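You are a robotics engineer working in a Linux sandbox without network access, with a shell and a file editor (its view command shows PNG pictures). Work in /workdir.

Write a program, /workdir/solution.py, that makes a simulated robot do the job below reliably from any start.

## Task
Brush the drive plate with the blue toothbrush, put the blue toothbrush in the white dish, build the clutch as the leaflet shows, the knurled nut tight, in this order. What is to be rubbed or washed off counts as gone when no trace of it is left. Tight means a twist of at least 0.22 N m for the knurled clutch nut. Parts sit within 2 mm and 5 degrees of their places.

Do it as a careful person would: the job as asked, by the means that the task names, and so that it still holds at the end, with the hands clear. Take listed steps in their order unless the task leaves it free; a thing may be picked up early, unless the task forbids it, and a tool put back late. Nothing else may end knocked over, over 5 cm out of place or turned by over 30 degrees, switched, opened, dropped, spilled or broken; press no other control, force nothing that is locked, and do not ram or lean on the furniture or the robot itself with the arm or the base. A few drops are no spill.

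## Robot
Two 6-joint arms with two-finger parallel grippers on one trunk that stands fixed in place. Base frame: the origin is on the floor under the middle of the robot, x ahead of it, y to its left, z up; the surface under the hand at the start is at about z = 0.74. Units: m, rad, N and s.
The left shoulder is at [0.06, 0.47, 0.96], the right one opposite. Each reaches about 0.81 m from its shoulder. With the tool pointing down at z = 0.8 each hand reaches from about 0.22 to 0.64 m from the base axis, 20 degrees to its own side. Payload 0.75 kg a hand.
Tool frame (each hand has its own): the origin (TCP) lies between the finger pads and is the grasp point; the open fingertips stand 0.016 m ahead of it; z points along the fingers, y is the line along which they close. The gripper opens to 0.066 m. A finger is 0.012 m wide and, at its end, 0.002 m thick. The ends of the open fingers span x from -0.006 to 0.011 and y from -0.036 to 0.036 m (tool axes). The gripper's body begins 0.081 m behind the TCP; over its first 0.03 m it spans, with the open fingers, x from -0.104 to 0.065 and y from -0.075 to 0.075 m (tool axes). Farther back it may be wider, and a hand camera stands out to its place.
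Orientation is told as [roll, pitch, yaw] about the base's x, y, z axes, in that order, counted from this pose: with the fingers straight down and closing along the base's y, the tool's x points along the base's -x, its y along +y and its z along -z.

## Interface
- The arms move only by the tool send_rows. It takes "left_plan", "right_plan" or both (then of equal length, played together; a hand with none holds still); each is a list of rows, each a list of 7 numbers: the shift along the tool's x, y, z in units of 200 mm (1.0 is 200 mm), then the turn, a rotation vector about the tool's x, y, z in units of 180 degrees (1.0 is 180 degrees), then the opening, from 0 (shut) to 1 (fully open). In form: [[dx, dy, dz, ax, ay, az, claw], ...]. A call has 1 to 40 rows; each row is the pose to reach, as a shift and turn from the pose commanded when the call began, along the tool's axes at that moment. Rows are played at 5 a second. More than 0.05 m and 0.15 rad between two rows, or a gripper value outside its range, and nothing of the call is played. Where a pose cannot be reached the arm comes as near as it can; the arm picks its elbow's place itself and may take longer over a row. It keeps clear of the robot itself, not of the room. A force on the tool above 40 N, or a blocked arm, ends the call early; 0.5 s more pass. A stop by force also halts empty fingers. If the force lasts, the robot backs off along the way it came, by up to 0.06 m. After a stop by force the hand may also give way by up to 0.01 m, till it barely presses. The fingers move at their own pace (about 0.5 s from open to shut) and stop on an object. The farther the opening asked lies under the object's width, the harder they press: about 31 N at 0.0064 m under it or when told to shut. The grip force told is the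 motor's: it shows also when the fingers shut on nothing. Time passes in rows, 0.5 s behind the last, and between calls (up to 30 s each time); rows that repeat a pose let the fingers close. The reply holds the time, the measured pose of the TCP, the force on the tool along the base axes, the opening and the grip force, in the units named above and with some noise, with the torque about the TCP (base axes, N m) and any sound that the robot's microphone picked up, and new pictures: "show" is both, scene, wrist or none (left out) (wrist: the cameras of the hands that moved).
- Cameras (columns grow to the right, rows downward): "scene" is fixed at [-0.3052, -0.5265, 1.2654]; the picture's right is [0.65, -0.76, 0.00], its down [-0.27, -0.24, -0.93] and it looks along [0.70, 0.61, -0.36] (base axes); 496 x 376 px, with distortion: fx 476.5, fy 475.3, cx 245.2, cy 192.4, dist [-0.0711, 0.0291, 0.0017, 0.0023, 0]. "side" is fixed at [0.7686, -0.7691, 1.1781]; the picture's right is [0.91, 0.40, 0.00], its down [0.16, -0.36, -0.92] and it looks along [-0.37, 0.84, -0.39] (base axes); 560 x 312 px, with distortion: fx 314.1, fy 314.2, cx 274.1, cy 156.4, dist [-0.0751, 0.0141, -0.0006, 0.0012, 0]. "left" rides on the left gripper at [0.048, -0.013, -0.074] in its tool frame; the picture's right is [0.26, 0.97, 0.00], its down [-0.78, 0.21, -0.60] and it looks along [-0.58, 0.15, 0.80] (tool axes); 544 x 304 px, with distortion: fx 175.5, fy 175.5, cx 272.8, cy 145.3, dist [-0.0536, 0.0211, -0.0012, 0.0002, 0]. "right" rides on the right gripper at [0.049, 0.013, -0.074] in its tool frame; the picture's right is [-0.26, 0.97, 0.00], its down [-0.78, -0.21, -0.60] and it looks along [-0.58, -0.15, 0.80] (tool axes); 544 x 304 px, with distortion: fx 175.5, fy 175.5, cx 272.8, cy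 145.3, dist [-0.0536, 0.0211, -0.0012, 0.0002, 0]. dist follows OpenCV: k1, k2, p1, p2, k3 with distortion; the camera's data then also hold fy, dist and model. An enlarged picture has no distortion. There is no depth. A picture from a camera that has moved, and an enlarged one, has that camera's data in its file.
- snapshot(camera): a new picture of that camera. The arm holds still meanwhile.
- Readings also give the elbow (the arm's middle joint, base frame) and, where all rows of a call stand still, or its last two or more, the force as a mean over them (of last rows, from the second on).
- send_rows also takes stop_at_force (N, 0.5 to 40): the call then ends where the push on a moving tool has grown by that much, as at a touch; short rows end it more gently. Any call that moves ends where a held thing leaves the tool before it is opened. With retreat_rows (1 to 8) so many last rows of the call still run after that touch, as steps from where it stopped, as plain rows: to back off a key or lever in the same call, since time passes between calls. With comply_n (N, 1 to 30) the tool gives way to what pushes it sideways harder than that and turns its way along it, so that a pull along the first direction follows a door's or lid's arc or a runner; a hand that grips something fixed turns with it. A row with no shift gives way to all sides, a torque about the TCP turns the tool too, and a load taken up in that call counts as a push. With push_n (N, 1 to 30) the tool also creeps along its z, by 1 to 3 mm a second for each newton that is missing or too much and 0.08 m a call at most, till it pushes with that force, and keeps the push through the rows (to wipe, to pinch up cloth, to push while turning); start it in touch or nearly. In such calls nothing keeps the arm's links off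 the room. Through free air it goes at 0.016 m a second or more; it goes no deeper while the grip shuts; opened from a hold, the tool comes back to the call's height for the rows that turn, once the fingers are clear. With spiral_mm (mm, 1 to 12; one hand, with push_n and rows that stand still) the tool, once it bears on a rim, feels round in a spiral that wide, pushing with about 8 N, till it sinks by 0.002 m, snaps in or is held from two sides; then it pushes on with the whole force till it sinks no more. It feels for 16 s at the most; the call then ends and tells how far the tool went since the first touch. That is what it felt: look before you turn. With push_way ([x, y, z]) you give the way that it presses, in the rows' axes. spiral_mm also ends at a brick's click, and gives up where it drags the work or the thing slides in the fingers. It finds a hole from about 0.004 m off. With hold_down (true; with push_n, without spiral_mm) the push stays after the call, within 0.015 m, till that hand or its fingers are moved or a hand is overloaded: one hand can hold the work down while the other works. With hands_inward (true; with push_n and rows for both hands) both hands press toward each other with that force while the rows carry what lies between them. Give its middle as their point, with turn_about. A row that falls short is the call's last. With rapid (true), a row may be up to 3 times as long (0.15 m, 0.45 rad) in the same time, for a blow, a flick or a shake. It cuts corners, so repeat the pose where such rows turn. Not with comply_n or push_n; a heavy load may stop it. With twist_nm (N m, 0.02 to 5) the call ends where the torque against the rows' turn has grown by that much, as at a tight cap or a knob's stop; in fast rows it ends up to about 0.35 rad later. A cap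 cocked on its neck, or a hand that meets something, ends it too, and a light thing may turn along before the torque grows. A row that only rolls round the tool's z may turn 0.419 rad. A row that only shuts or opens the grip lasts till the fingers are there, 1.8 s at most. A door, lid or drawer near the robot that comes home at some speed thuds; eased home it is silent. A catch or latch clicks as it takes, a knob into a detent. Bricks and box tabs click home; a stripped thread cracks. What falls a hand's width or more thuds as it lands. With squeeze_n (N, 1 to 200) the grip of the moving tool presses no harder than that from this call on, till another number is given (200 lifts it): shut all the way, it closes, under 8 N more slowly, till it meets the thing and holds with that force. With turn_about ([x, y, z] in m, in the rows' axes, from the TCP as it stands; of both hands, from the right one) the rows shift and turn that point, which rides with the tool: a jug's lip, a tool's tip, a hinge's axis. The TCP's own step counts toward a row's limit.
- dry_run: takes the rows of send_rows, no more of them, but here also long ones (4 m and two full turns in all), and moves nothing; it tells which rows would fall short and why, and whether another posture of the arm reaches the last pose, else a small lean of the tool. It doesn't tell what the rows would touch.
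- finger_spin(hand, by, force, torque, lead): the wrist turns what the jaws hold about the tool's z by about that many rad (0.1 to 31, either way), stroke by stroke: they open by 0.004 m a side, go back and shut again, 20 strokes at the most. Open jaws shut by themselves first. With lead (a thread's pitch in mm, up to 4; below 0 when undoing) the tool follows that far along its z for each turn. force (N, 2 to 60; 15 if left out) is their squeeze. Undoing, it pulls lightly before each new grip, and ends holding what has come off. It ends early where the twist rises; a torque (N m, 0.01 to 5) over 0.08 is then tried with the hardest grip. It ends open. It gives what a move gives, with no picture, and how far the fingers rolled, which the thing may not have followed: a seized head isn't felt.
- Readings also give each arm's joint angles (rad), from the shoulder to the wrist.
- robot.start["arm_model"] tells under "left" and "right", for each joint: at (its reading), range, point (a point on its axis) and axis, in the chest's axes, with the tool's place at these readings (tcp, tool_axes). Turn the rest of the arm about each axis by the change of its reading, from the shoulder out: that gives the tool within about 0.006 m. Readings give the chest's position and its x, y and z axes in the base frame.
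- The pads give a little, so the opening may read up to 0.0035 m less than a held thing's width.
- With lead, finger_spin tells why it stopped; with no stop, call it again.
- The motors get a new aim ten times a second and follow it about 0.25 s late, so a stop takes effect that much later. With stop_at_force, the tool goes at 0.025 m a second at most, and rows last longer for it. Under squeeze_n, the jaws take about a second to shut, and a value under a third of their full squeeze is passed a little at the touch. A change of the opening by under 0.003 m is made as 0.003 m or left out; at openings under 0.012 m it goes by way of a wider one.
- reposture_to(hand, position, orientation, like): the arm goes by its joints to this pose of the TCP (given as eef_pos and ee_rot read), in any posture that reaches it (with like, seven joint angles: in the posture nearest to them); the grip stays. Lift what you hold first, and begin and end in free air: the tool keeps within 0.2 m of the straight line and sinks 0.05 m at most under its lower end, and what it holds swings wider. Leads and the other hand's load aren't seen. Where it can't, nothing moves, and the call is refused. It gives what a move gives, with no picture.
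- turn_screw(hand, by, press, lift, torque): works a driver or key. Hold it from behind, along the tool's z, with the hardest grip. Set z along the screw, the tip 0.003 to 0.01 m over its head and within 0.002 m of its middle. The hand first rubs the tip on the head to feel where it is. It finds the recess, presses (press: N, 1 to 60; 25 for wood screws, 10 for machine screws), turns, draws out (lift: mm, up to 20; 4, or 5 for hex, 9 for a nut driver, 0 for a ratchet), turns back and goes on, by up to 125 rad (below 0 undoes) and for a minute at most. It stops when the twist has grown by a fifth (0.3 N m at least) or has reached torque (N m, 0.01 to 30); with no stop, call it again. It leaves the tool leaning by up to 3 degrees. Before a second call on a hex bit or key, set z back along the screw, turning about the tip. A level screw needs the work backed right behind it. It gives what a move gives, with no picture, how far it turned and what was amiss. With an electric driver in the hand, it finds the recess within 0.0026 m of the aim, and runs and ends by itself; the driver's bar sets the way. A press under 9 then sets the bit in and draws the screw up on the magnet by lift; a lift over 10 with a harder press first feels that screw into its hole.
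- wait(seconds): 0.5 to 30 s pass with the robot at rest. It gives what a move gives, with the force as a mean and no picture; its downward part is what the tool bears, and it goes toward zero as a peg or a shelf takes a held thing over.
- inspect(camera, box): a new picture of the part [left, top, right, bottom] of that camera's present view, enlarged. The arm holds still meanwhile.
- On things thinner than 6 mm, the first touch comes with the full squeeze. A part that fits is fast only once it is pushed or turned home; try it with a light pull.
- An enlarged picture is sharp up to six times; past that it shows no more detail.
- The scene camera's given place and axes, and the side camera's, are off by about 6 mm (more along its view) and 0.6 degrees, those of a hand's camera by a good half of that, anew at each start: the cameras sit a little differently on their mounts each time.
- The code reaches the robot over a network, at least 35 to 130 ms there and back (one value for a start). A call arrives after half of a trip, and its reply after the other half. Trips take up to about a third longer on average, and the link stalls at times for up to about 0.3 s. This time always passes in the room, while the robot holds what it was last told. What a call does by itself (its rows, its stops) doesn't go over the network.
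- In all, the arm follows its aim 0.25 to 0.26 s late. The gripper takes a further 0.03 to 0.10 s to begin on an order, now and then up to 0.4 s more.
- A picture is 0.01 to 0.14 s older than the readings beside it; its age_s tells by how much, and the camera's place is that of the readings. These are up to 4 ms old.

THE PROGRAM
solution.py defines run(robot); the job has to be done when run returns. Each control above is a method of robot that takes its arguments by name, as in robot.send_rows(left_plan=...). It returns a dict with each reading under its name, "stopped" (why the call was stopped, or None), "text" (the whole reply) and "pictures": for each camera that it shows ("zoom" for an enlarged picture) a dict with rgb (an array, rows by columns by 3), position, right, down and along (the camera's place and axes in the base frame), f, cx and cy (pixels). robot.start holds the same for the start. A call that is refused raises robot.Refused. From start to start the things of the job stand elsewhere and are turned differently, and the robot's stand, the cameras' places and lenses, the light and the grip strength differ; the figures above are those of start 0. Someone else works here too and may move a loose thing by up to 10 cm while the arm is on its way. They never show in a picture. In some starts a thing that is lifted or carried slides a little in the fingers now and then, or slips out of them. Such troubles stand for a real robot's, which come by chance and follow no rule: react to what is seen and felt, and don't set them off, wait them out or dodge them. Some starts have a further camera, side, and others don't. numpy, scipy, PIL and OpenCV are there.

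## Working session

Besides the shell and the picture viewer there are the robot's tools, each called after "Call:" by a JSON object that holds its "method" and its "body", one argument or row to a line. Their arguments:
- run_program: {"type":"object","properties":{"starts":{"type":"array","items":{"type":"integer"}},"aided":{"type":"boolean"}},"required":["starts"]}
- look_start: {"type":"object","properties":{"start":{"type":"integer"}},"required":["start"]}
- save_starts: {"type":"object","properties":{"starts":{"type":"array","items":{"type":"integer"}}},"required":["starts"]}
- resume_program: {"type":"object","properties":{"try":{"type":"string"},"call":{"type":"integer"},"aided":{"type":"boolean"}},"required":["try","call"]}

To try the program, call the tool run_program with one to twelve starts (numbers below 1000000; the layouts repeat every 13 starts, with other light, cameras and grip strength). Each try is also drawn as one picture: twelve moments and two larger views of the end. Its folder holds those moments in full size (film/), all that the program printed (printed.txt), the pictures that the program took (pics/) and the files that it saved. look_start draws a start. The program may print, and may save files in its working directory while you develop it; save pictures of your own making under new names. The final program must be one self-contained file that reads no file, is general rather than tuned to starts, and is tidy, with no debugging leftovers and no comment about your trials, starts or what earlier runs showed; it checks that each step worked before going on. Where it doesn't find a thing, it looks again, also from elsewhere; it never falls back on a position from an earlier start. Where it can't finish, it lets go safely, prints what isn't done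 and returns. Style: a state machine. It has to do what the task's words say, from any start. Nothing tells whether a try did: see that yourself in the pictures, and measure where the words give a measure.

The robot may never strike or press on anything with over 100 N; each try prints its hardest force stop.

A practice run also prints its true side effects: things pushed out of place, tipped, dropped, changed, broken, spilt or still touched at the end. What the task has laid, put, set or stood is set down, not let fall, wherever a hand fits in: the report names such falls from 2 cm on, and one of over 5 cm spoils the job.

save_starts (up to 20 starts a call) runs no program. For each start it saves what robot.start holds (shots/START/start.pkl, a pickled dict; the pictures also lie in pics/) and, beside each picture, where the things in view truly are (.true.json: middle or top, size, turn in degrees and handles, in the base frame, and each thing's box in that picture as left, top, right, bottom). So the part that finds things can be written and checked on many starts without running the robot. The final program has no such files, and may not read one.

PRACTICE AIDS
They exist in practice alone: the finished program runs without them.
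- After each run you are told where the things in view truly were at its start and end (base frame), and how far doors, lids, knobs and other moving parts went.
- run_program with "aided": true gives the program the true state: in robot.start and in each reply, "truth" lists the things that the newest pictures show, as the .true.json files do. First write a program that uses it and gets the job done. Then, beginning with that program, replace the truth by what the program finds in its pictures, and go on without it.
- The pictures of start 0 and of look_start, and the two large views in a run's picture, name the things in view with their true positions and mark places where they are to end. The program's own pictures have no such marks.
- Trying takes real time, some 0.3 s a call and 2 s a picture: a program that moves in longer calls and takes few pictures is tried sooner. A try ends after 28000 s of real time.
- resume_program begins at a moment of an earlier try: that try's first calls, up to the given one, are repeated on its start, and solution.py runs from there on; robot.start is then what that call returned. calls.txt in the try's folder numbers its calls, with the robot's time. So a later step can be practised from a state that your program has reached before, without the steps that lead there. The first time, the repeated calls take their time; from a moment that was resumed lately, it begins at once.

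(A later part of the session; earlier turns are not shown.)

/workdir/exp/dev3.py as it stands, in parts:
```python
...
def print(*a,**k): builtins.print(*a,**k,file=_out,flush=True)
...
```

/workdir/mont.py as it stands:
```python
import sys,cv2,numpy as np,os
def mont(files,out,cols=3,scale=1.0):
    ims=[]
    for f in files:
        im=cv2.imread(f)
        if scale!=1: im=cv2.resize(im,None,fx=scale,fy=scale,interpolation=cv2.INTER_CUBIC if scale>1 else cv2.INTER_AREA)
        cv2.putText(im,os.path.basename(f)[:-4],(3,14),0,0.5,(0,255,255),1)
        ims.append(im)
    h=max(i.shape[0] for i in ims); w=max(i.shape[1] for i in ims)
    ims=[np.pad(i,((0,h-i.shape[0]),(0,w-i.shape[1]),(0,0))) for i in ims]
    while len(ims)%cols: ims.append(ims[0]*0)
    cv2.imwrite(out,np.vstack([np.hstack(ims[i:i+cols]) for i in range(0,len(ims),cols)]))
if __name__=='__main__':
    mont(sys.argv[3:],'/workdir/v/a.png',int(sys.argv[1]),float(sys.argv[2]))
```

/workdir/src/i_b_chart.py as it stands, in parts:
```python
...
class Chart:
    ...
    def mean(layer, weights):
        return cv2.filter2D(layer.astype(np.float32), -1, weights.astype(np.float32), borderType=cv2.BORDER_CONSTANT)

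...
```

```bash
cd /workdir && python3 chk.py 047_start208 047_start209 047_start210 047_start211 047_start212; cp v/a.png v/b.png; python3 - <<'E'
import glob,os
fs=sorted(glob.glob('runs/047_start209/pics/*_zoom.png'),key=lambda f:int(os.path.basename(f).split('_')[0]))
print([int(os.path.basename(f).split('_')[0]) for f in fs][-100:])
E
```

```text
[421, 436, 438, 443, 445, 455, 457, 467, 470, 478, 480, 486, 487, 494, 496, 498, 508, 510, 515, 516, 525, 526, 528, 530, 537, 540, 545, 546, 563, 565, 568, 569, 588, 590, 594, 595, 604, 605, 607, 609, 618, 620, 625, 626, 632, 633, 635, 637, 645, 647, 652, 653, 661, 662, 664, 666, 673, 675, 678, 679, 688, 689, 691, 693, 702, 704, 709, 710, 722, 723, 725, 726, 728, 730, 738, 742, 745, 746, 764, 766, 771, 772, 784, 785, 787, 790, 798, 800, 806, 807, 819, 821, 823, 829, 831, 835, 836, 844, 846, 1052]
```

View /workdir/v/b.png

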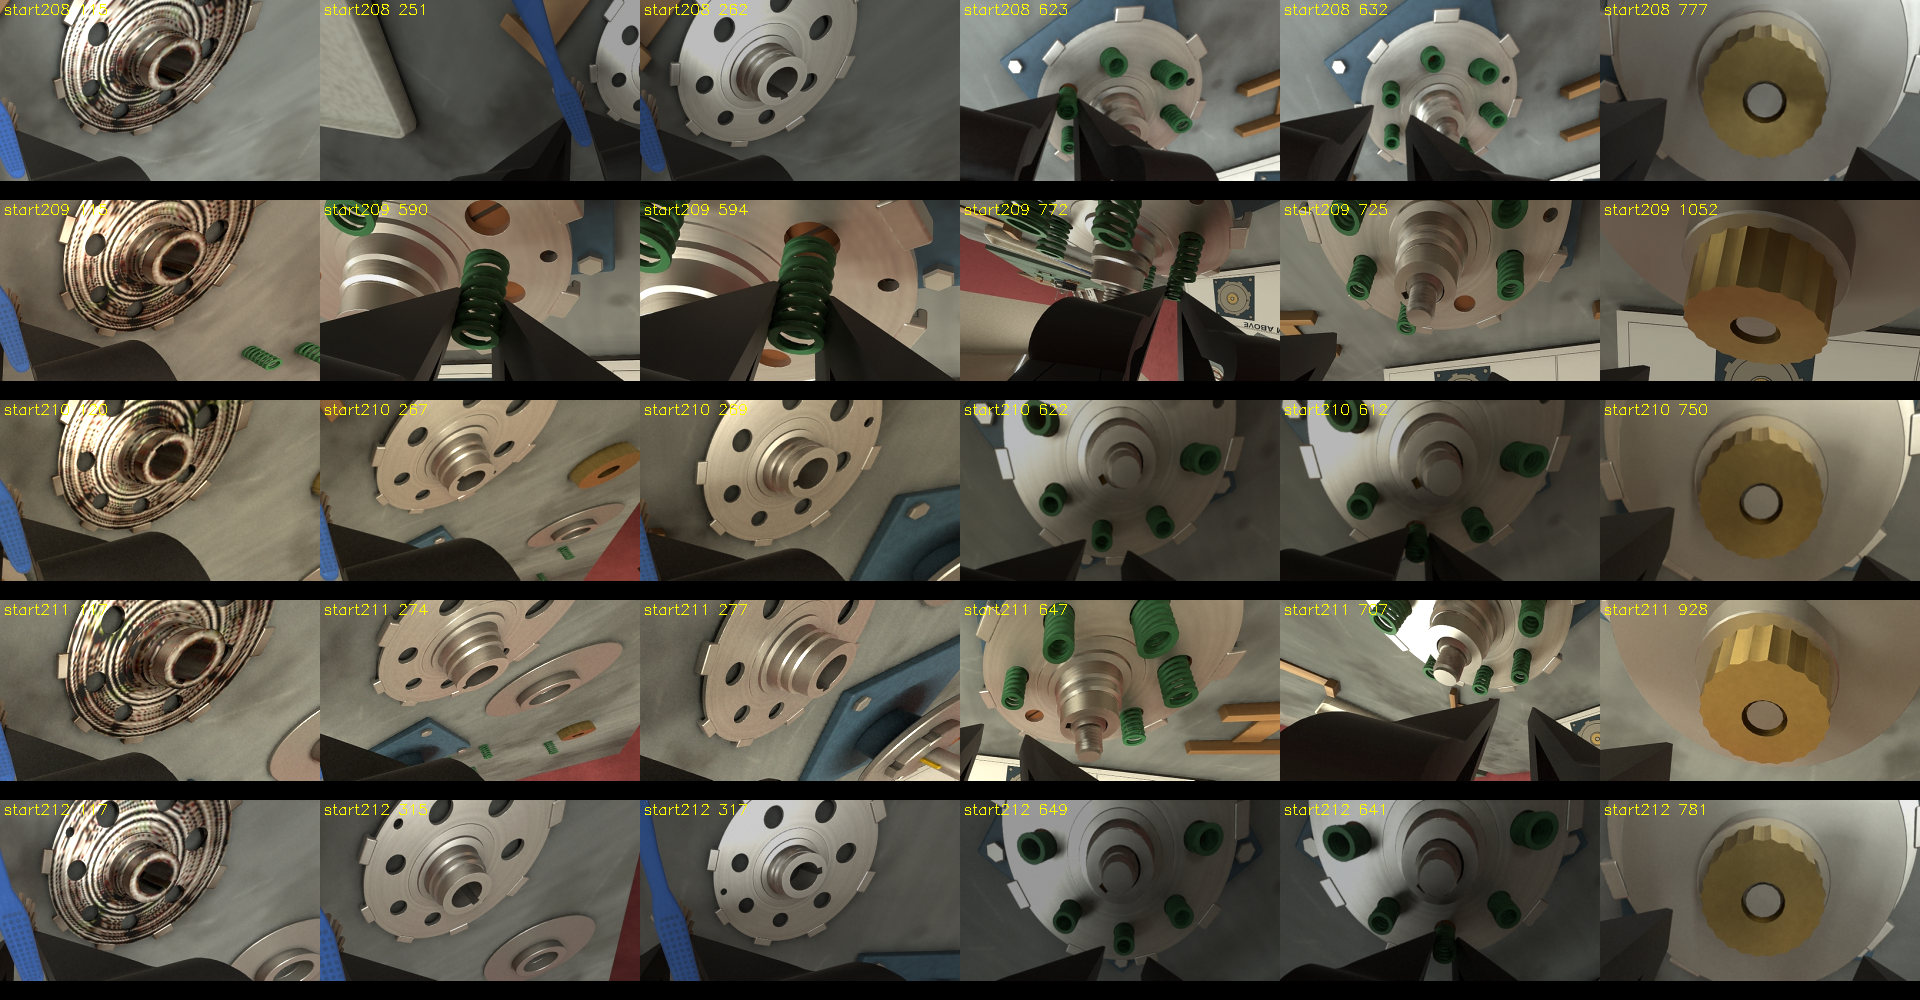

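```bash
cd /workdir && A=runs/047_start209/pics; ls $A/*.png | sed 's/.*\///;s/_zoom.png//' | sort -n | awk '$1>230 && $1<330' | tr '\n' ' '; python3 mont.py 4 0.8 $(for n in 545 546 563 565 568 569 588 590 604 722 723 725 745 764 784 785; do echo $A/${n}_zoom.png; done)
```

```text
237 238 255 258 260 262 264 266 272 274 277 279 287 289 299 301 307 310 316 317 327 
```

View /workdir/v/a.png

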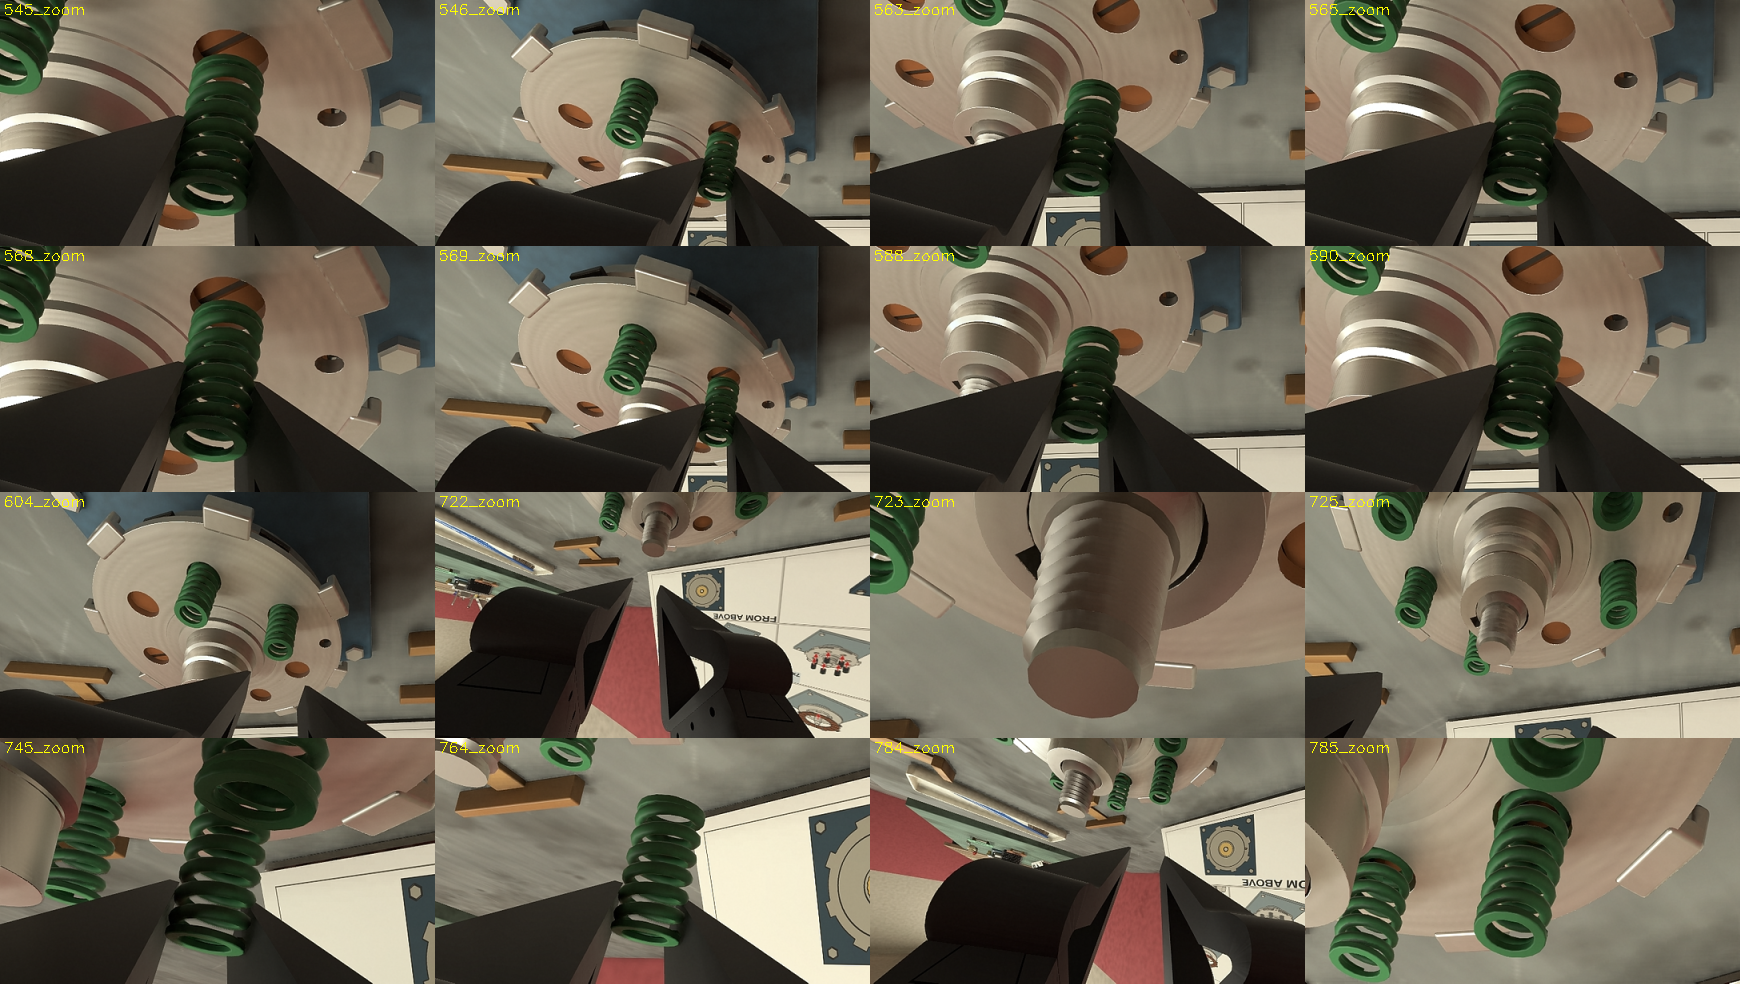

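```bash
cd /workdir && cat > dev_spr.py <<'E'
import numpy as np
R={200:((.52,.22),-89,[(.557,.226),(.488,.198),(.506,.254),(.538,.253),(.518,.182),(.483,.231)]),
201:((.47,.12),-91,[(.467,.082),(.434,.131),(.489,.152),(.498,.094),(.439,.098),(.457,.155),(.508,.125)]),
202:((.52,.12),-90,[(.548,.094),(.483,.131),(.558,.125),(.506,.155),(.517,.081),(.488,.098),(.539,.152)]),
203:((.52,.12),-90,[(.483,.132),(.557,.126),(.547,.094),(.506,.156),(.539,.153),(.488,.099)]),
204:((.52,.12),-89,[(.518,.082),(.489,.098),(.484,.13),(.506,.155),(.549,.095),(.539,.153),(.558,.127)]),
205:((.47,.12),-92,[(.434,.132),(.508,.124),(.497,.093),(.49,.152),(.466,.082),(.457,.156)]),
206:((.52,.17),-90,[(.484,.182),(.558,.176),(.506,.206),(.517,.132),(.54,.203)]),
207:((.52,.22),-90,[(.517,.182),(.488,.199),(.539,.253),(.558,.226),(.548,.194),(.506,.255),(.484,.231)]),
208:((.52,.22),-89,[(.49,.198),(.539,.253),(.484,.23),(.549,.194),(.558,.226)]),
209:((.62,.07),-88,[(.604,.105),(.619,.032),(.649,.045),(.657,.077)]),
210:((.47,.17),-90,[(.456,.206),(.508,.176),(.439,.149),(.499,.144),(.468,.132),(.489,.204),(.434,.181)]),
211:((.57,.12),-92,[(.566,.082),(.557,.156),(.534,.132),(.59,.152),(.597,.093)]),
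212:((.47,.17),-90,[(.498,.145),(.456,.206),(.468,.132),(.489,.203),(.434,.182),(.439,.149),(.508,.176)])}
allv=[]
for s,(j,yaw,sp) in R.items():
    d=(np.array(sp)-j)*1e3
    a=np.degrees(np.arctan2(d[:,1],d[:,0])); e=(a+94+25.714)%51.4286-25.714
    H=38*np.c_[np.cos(np.radians(a-e)),np.sin(np.radians(a-e))]
    print(s,yaw,'mean angle err %.1f'%e.mean(),'r %.1f'%np.hypot(*d.T).mean(),'dev',np.round(np.hypot(*(d-H).T),1))
    allv+=list(e-(yaw+90))
print(np.mean(allv),np.std(allv))
E
python3 dev_spr.py; for r in runs/040_start* runs/041_start*; do echo $r; grep -i "turn" $r/out.txt | tail -4 | cut -c1-220; done
```

```text
200 -89 mean angle err 0.6 r 37.9 dev [0.6 0.8 1.3 0.8 0.7 0.6]
201 -91 mean angle err -0.5 r 37.8 dev [0.4 0.4 1.  0.3 0.5 1.1 1. ]
202 -90 mean angle err -0.4 r 38.3 dev [0.3 0.6 1.  0.3 1.1 0.8 1. ]
203 -90 mean angle err -0.7 r 38.1 dev [1.2 0.6 1.  0.7 0.2 0.9]
204 -89 mean angle err 0.9 r 38.0 dev [0.7 0.5 1.1 0.3 1.2 0.2 1.2]
205 -92 mean angle err -2.2 r 38.1 dev [1.  1.9 1.6 1.5 1.4 1.3]
206 -90 mean angle err -0.8 r 38.4 dev [1.  0.5 0.7 0.4 1.2]
207 -90 mean angle err -0.3 r 38.1 dev [0.4 0.9 0.2 0.5 0.3 0.3 0.4]
208 -89 mean angle err 0.7 r 38.0 dev [1.4 0.2 1.1 1.1 0.5]
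209 -88 mean angle err 2.3 r 38.1 dev [2.  1.7 1.2 1.3]
210 -90 mean angle err 0.2 r 38.3 dev [0.7 0.5 0.6 1.1 0.7 1.  0.4]
211 -92 mean angle err -2.0 r 38.1 dev [1.4 1.3 1.  1.5 1.6]
212 -90 mean angle err -0.1 r 38.0 dev [0.7 0.7 0.7 0.2 1.  0.6 0.5]
-0.1805662929977067 0.675372419548302
runs/040_start81
  turn 65.5 2026.6 260.0 [ 0.9 -0.1  0.4] [-330.  190. -340.] [-0.6  0.2  0.4] w32.7
  turn 54.7 2092.0 360.0 [-7.7  4.2  0.3] [-10.  60. 200.] [-10.7   7.6   4. ] w33.4
  turn 28.6 2146.7 260.0 [-1.2  0.2 -0.2] [-320.  -60. -340.] [-1.9  3.2 -0.9] w32.8
  turn 31.2 2175.4 360.0 [-0.9  0.2  0.1] [-200.  -30. -120.] [-0.4  0.9  0.4] w32.8
runs/040_start82
  turn 267.5 1605.8 260.0 [-0.3 -0.3  0.9] [-430.  -70.   30.] [ 0.5 -0.8  0.5] w32.4
  turn 266.4 1873.3 260.0 [ 1.   0.1 -0.1] [240. 120. 290.] [ 5.6 -5.6 -3.8] w32.6
  turn 17.9 2139.8 260.0 [0.5 0.2 0.4] [ -90. -180. -120.] [-3.   2.3  0.3] w32.6
  turn 16.4 2157.7 360.0 [ 0.3 -0.6  0.8] [ -40. -360.   10.] [-2.8  2.3 -2.4] w32.4
runs/040_start84
  turn 267.6 1339.2 260.0 [ 0.1 -0.1 -0.1] [540. 200.  50.] [ 6.8 -6.4 -0.2] w32.5
  turn 267.5 1606.7 260.0 [0.7 0.1 0.3] [-220.  130.   50.] [ 6.1 -4.3  0.3] w32.5
  turn 262.9 1874.2 260.0 [ 0.6 -0.   1. ] [ -30.  -80. -170.] [ 0.  -0.4  2.2] w32.5
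  turn 0.6 2137.1 360.0 [ 0.2  0.7 -0.3] [ 60.  70. -20.] [ 1.3 -1.7  1.6] w33.8
runs/040_start89
  turn 268.0 1339.7 260.0 [-0.2 -0.6  0.3] [-200.  -40.   20.] [ 1.8 -2.9 -1.8] w32.5
  turn 267.7 1607.8 260.0 [-0.7 -0.7  0.3] [-200. -260.   20.] [ 2.7 -2.3 -2.7] w32.4
  turn 244.5 1875.5 260.0 [ 0.2 -0.6  0.3] [  70.  110. -300.] [ 2.8 -2.   1.9] w32.5
  turn 34.3 2119.9 360.0 [1.  0.6 0.4] [210.  40. -10.] [ 2.  -1.3  1.4] w32.4
runs/041_start79
  turn 32.9 2158.6 260.0 [ 0.1 -0.   1.3] [-180.  -90. -170.] [-1.2  0.8  0.8] w34.6
  turn 54.3 2191.4 360.0 [-1.3  1.1 -1.3] [-100. -290.  490.] [-1.6 -1.1 -1.7] w32.6
  turn 25.1 2245.7 260.0 [-0.3  0.2 -2.7] [ -90.   20. -280.] [ 3.5 -1.5 -5.6] w32.6
  turn 25.5 2270.8 360.0 [-0.5  0.2  2.8] [-310.  -70. -280.] [ 1.9 -0.1 -4.7] w32.6
runs/041_start83
  turn 267.4 1338.6 260.0 [ 0.8 -0.4 -0.2] [  0. 310.  90.] [10.9 -5.1 -0.7] w32.4
  turn 267.4 1606.0 260.0 [ 0.7 -0.4  0. ] [-410. -110.   50.] [ 4.4 -2.4 -4.8] w32.4
  turn 249.9 1873.4 260.0 [ 0.3 -0.5  0.8] [-150. -230. -160.] [-3.6  1.6  1. ] w32.4
  turn 46.6 2123.3 360.0 [1.  0.2 0.3] [210. 130. -10.] [ 0.8 -1.2 -0.6] w32.6
runs/041_start86
  turn 267.9 1339.3 260.0 [-0.4 -0.3 -0.3] [ 80. 340.  40.] [ 13.  -10.1   0. ] w32.4
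  turn 268.2 1607.2 260.0 [-0.8 -0.6  0.9] [500. 190.  30.] [11.2 -8.5  1.2] w32.4
  turn 260.3 1875.4 260.0 [ 0.2 -0.5  0.2] [   0.  130. -390.] [ 0.6  0.6 -0.2] w32.4
  turn 5.6 2135.7 360.0 [ 0.4  0.7 -0.3] [-30.  50. -50.] [ 0.7 -0.5  1.2] w34.2
runs/041_start87
  turn 267.7 1339.2 260.0 [-1.  -0.7 -2.2] [270. 420.  50.] [ 9.5 -8.5  0.8] w32.3
  turn 267.9 1606.8 260.0 [-0.8 -0.6  0.7] [320. 370.  70.] [ 6.4 -3.9  3.4] w32.3
  turn 260.6 1874.7 260.0 [-0.2 -0.6  1.3] [ -10.  -10. -230.] [-2.2  1.5  1.4] w32.3
  turn 0.3 2135.3 360.0 [-0.5  0.6 -0.1] [ 40.  10. -90.] [ 1.3 -0.8  2.9] w33.9
```

```bash
cd /workdir && cp solution.py bak/final_19b_13of13.py; cat exp/dev3.py; grep -c . runs/040_start84/out.txt; grep -n "draw" runs/04[01]_start*/out.txt | cut -c1-160; grep -n "plate" runs/040_start84/out.txt | tail -32 | cut -c1-200
```

```text
import re, pickle, time, builtins, traceback, sys
np.set_printoptions(precision=2,suppress=True,linewidth=170)
_out=open('out.txt','w')
def print(*a,**k): builtins.print(*a,**k,file=_out,flush=True)
NAMES={FRICTION:'friction disc',STEEL:'steel disc',PLATE:'drive plate',COVER:'spring cover',NUT:'knurled clutch nut',SPRING:'clutch spring',BRUSH:'blue toothbrush',BRUSH_REST:'brush rest',DISH:'brush dish'}
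def truth(reply,name):
    t=reply.get('truth',[]); t=t if isinstance(t,list) else t['things']
    return [x for x in t if x['name']==name]
def mm(T): return np.r_[T[:3,3]*1e3,rotvec(T)/DEG]
def desc(arm,T): return 't%2.0f h%4.0f s%.3f'%(tilt_of(T)/DEG,wrap(np.arctan2(-T[0,1],T[1,1])-arm.bearing(T[:3,3]))/DEG,arm.chain.stretch(inv(arm.base)@T))
LOG=[]; MOVES=[]; TROUBLES=[]; BaseHand=Hand
class Spy:
    """keeps the truth of the last picture"""
    opening=None
    def __init__(s,r): s.r=r; s.start=r.start; s.last={}; s.Refused=r.Refused
    def inspect(s,**k): s.last=s.r.inspect(**k); return s.last
    def __getattr__(s,n): return getattr(s.r,n)
class Hand(BaseHand):
    def read(self,reply):
        super().read(reply)
        odd=[l for l in reply.get('text','').split('\n') if l and not re.fullmatch(r'stops so far: \d+(, the hardest at \d+ N)?',l) and not l.startswith(('time','left_','right_','chest','left joints','right joints'))]
        if odd and reply is not self.robot.start: print('   TEXT',' | '.join(odd)[:200])
    def send(s,route,learn=None,**o):
        lag=s.lag.copy(); ok=super().send(route,learn,**o); MOVES.append(dict(hand=s.name,route=np.array(route),q=s.q,side=s.side.copy(),lag=lag,learn=learn,ok=ok,held=s.held and s.held.kind.name,force=s.force,aim=s.aim,t=s.reply['time'],by=sys._getframe(2).f_code.co_name)); return ok
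    def keep(s,tag,v,items=(),**more):
        im=v.rgb[:,:,::-1].copy()
        for sh,T,col in items:
            _,px,_,w,_=v.outline(sh,T)
            for u in px[w>0][::2]: cv2.circle(im,tuple(np.round(u*16).astype(int)),10,col,-1,cv2.LINE_AA,4)
        cv2.imwrite('d%03d_%s.jpg'%(len(LOG),tag.replace(' ','')),im)
        LOG.append(dict(tag=tag,hand=s.name,rgb=v.rgb,f=v.f,c=v.centre,told=v.told,q=v.q,width=s.width,M=s.mount,cam=s.camera(v),Ts=[i[1] for i in items],free=np.packbits(v.free),truth=s.robot.last.get('truth'),**more))
    def true(s,kind,T):
        ts=truth(s.robot.last,NAMES.get(kind,'-')); c=move(T,UP*kind.height/2)
        if not ts: return ''
        t=min(ts,key=lambda t:length(np.array(t.get('centre',t.get('top')))-c)); p=np.array(t.get('centre',t.get('top')))
        return 'T(%d,%d,%d) d%s y%d/%d t%s'%(*np.round((p-UP*TABLE)*1e3),np.round((c-p)*1e3).astype(int),t['yaw'],round(yaw_of(T)/DEG),t.get('tilt'))
    def note(s,what,*a):
        if what in('sight','hold'):
            v,kind,fit,T,*w=a; s.keep(what+'_'+kind.name,v,[(kind.shape,fit.T,(0,255,255))],prior=T,by=sys._getframe(2).f_code.co_name,share=fit.share)
            print('  %d %s %s %.2f %d'%(len(LOG)-1,what,kind.name,fit.share,fit.count),np.round(mm(inv(T)@s.camera(v)@fit.T),1),'w%.1f wide %.2f'%(s.width*1e3,w[0].share) if what=='hold' else '',s.true(kind,s.camera(v)@fit.T))
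        elif what=='disc': print('  disc',a[0]*1e3,'yaw %.1f dip %.1f'%(a[1]/DEG,tilt_of(a[2])/DEG),s.force)
        elif what=='rub': print(' %.1f:%.1f/%.0f/%.0fN'%(a[0]*1e3,a[2]*1e3,a[1]*1e3,s.force[2]),end='')
        elif what=='mount': s.keep('mount',a[0],[(a[1],a[2].T,(0,255,255))]); print('  mount %.2f'%a[2].share,step_of(inv(s.told_mount)@inv(a[2].T))[:3]*1e3)
        elif what=='tint': print('  tint',' '.join('%3.0f'%(x*1e3) for x in a[0]))
        else: print('  '+what,*[np.round(np.array(x)*1e3,1) for x in a],s.force,'w%.1f'%(s.width*1e3))
    def take(s,thing,grip):
        print('  grip',s.name,desc(s,thing.T@grip.T),'w%.0f'%(grip.width*1e3),'flush'*grip.flush); super().take(thing,grip)
class Dev(Job):
    def note(s,trouble):
        if not isinstance(trouble,Mishap): print(traceback.format_exc())
        TROUBLES.append(str(trouble))
        if TROUBLES[-6:].count(TROUBLES[-1])>=(2 if 'to be found' in TROUBLES[-1] else 5) and 'slipped' not in TROUBLES[-1]: raise KeyboardInterrupt
    def scan(s,hand,*a,**k):
        shots=super().scan(hand,*a,**k)
        for _,v in shots: hand.keep('survey',v)
        return shots
    def take_stock(s,shots):
        r=super().take_stock(shots); print('  stock',r,' '.join('%s(%d,%d)'%(t.kind.name[:6],*(t.T[:2,3]*1e3)) for t in s.world.things)); return r
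def _traced(name):
    f=getattr(Job,name)
    def g(s,*a):
        print('\n=='[name not in('rub','inspect_plate'):],name,'t=%.0f'%max(h.reply['time'] for h in s.hands),'cpu %.0f'%time.process_time(),s.step[0].name if name in('take_part','fit_part') else ''); return f(s,*a)
    setattr(Dev,name,g)
for _n in 'right_brush coax_disc clear_jig recover give_up finish calibrate_left calibrate_right survey take_brush turn_plate rub inspect_plate stow take_part fit_part check_seat tighten shift search put_down'.split(): _traced(_n)
_best=Planner.best
def _b(s,*a):
    r=_best(s,*a)
    if sys._getframe(1).f_code.co_name=='take_part': print('  cost %.1f'%r[2],end='')
    return r
Planner.best=_b
_stroke,_turns,_place=Planner.stroke,Planner.turns,Planner.place_for
def _s(s,hand,plate,angle,grasp):
    T,half,cost=_stroke(s,hand,plate,angle,grasp)
    if T is not None and sys._getframe(1).f_code.co_name=='rub': B=inv(plate.T)@T@inv(grasp); p=move(B,BRISTLES); a=np.arctan2(p[1],p[0]); print('  stroke want %.0f at %.0f r%.0f skew %.0f half %.0f rubcost %.1f'%(wrap(angle)/DEG,a/DEG,length(p[:2])*1e3,wrap(yaw_of(B)-a-np.pi/2,np.pi)/DEG,half*1e3,cost),desc(hand,T))
    return T,half,cost
def _t(s,hand,nut):
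    g,a,b=_turns(s,hand,nut); print('  turns tilt %.0f range %.0f'%(tilt_of(g)/DEG,(a-b)/DEG)); return g,a,b
def _p(s,hand,places,rise):
    p=_place(s,hand,places,rise); print('  place',p is not None and desc(hand,p@hand.grasp)); return p
Planner.stroke,Planner.turns,Planner.place_for=_s,_t,_p
def run(robot):
    j=Dev(Spy(robot))
    try: j.run()
    except BaseException: print(traceback.format_exc())
    finally: pickle.dump(dict(log=LOG,moves=MOVES,errors={a.name:a.errors for a in j.hands},start=robot.start),open('log.pkl','wb'))
_shift=Planner.shift
def _sh(s,hand,thing,user,onward,limit=np.inf):
    t=time.process_time(); g,p,c=_shift(s,hand,thing,user,onward,limit); print('  shiftplan',hand.name,thing.kind.name,'c %.1f'%c,p is not None and ('(%d,%d) lean %.0f'%(*(p[:2,3]*1e3),tilt_of(p)/DEG),desc(hand,p@g.T)),'cpu %.0f'%(time.process_time()-t)); return g,p,c
Planner.shift=_sh
_coax=Planner.coaxing
def _c(s,hand,disc):
    g=_coax(s,hand,disc); print('  coax',g and (desc(hand,s.world.one(JIG).T@g.T),'open %.0f'%(g.opening*1e3))); return g
Planner.coaxing=_c
331
runs/040_start89/out.txt:242:  draw 1.9 -1.6 [-7.7  4.1  4.3] w10.3
43:  43 sight drive plate 0.66 147 [ 1.8  6.1 -0.2  0.5 -0.   3. ]  T(348,0,17) d[-1  1  0] y-12/-12 t0
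48:  45 sight drive plate 0.73 162 [-3.4  8.2  0.1  0.5 -0.2  5.2]  T(346,8,17) d[0 1 0] y-7/-7 t0
53:  47 sight drive plate 0.66 134 [-11.    7.6  -0.2   0.4  -0.2   3.9]  T(336,17,17) d[-1  1  0] y-3/-3 t0
58:  49 sight drive plate 0.61 129 [-9.1  1.  -1.5  1.2  0.6 -4.3]  T(328,18,17) d[-1  1 -1] y-8/-7 t0
63:  51 sight drive plate 0.75 165 [-6.7 -6.4 -0.2  0.2 -0.2  5.5]  T(320,12,17) d[-1  1  0] y-2/-2 t0
68:  53 sight drive plate 0.73 151 [ 0.9 -9.  -0.1  0.1 -0.3  9.3]  T(321,3,17) d[-1  1  0] y7/7 t0
72:== inspect_plate t=652 cpu 24 
73:  55 sight drive plate 0.78 165 [ 5.5 -3.8 -0.1  0.2 -0.1 -0.4]  T(326,0,17) d[0 1 0] y7/7 t0
74:  56 sight drive plate 0.63 135 [-0.4 -0.   0.3 -0.1 -0.   0. ]  T(326,0,17) d[-1  0  0] y7/7 t0
76:  57 sight drive plate 0.78 197 [ 0.5 -1.2 -0.7  0.2 -0.3 -0.1]  T(326,0,17) d[ 0 -1  0] y7/7 t0
141:== take_part t=871 cpu 32 drive plate
142:  86 sight drive plate 0.80 261 [-0.2  1.9  0.4  0.1  0.1  0.2]  T(326,0,17) d[-1  1  0] y7/7 t0
144:  87 sight drive plate 0.77 233 [-0.4  0.7 -0.3  0.1  0.1  0. ]  T(326,0,17) d[-1  2  0] y7/7 t0
147:  88 hold drive plate 0.77 175 [ 0.3 -0.3  0.1  0.1  0.1 -0.1] w30.4 wide 0.78 T(326,2,50) d[-1  2  0] y7/7 t1
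148:== fit_part t=890 cpu 33 drive plate
150:  89 hold drive plate 0.68 155 [ 0.8  0.8 -0.1 -0.1 -0.4 -0.1] w30.4 wide 0.69 T(470,120,135) d[-3  3  0] y-89/-89 t1
151:  90 hold drive plate 0.69 157 [ 0.9  0.7  0.2 -0.  -0.3 -0. ] w30.4 wide 0.69 T(472,121,125) d[-3  2  0] y-90/-89 t0
157:  92 sight drive plate 0.83 215 [ 0.8  0.2 -0.4  0.   0.   0. ]  T(470,120,69) d[-3  3  0] y-89/-89 t0
169:  98 sight drive plate 0.79 119 [-0.2 -0.  -0.3  0.   0.   0.2]  T(470,120,69) d[-3  3  0] y-89/-89 t0
174:  99 sight drive plate 0.80 130 [ 0.1  0.4 -0.1 -0.   0.  -0.4]  T(470,120,69) d[-3  3  0] y-90/-89 t0
189:  106 sight drive plate 0.56 74 [-0.6 -0.3  0.3  0.  -0.  -0.2]  T(470,120,69) d[-3  4  1] y-90/-90 t0
193:  107 sight drive plate 0.71 134 [-0.  -0.   0.1 -0.  -0.   0.1]  T(470,120,69) d[-3  4  1] y-90/-90 t0
206:  114 sight drive plate 0.81 152 [ 0.1  0.3 -0.1 -0.   0.1  0.2]  T(470,120,69) d[-3  4  1] y-90/-89 t0
210:  115 sight drive plate 0.85 183 [-0.  -0.1  0.2 -0.   0.1 -0.1]  T(471,120,69) d[-4  4  1] y-90/-90 t0
223:  122 sight drive plate 0.79 84 [-0.3  0.1 -0.3 -0.   0.  -0.1]  T(471,120,69) d[-4  4  1] y-90/-90 t0
227:  123 sight drive plate 0.83 127 [-0.1 -0.1  0.3 -0.  -0.   0.1]  T(470,120,69) d[-3  4  1] y-90/-90 t0
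240:  130 sight drive plate 0.79 107 [ 0.2  0.4 -0.3  0.1  0.1  0.2]  T(470,120,69) d[-2  4  1] y-90/-89 t0
244:  131 sight drive plate 0.78 137 [ 0.  -0.   0.1  0.   0.  -0.1]  T(471,120,69) d[-3  4  1] y-90/-89 t0
259:  140 sight drive plate 0.73 94 [ 0.3 -0.1 -0.3 -0.   0.  -0.2]  T(471,120,69) d[-3  3  0] y-90/-90 t0
264:  141 sight drive plate 0.74 111 [-0.1  0.   0.4  0.  -0.  -0.1]  T(470,120,69) d[-2  4  1] y-90/-90 t0
277:  148 sight drive plate 0.68 79 [ 0.4  0.  -0.2 -0.1  0.   0.2]  T(470,120,69) d[-2  3  1] y-90/-90 t0
281:  149 sight drive plate 0.77 116 [-0.  -0.2  0.4  0.   0.1  0.1]  T(470,120,69) d[-2  3  1] y-90/-89 t0
```

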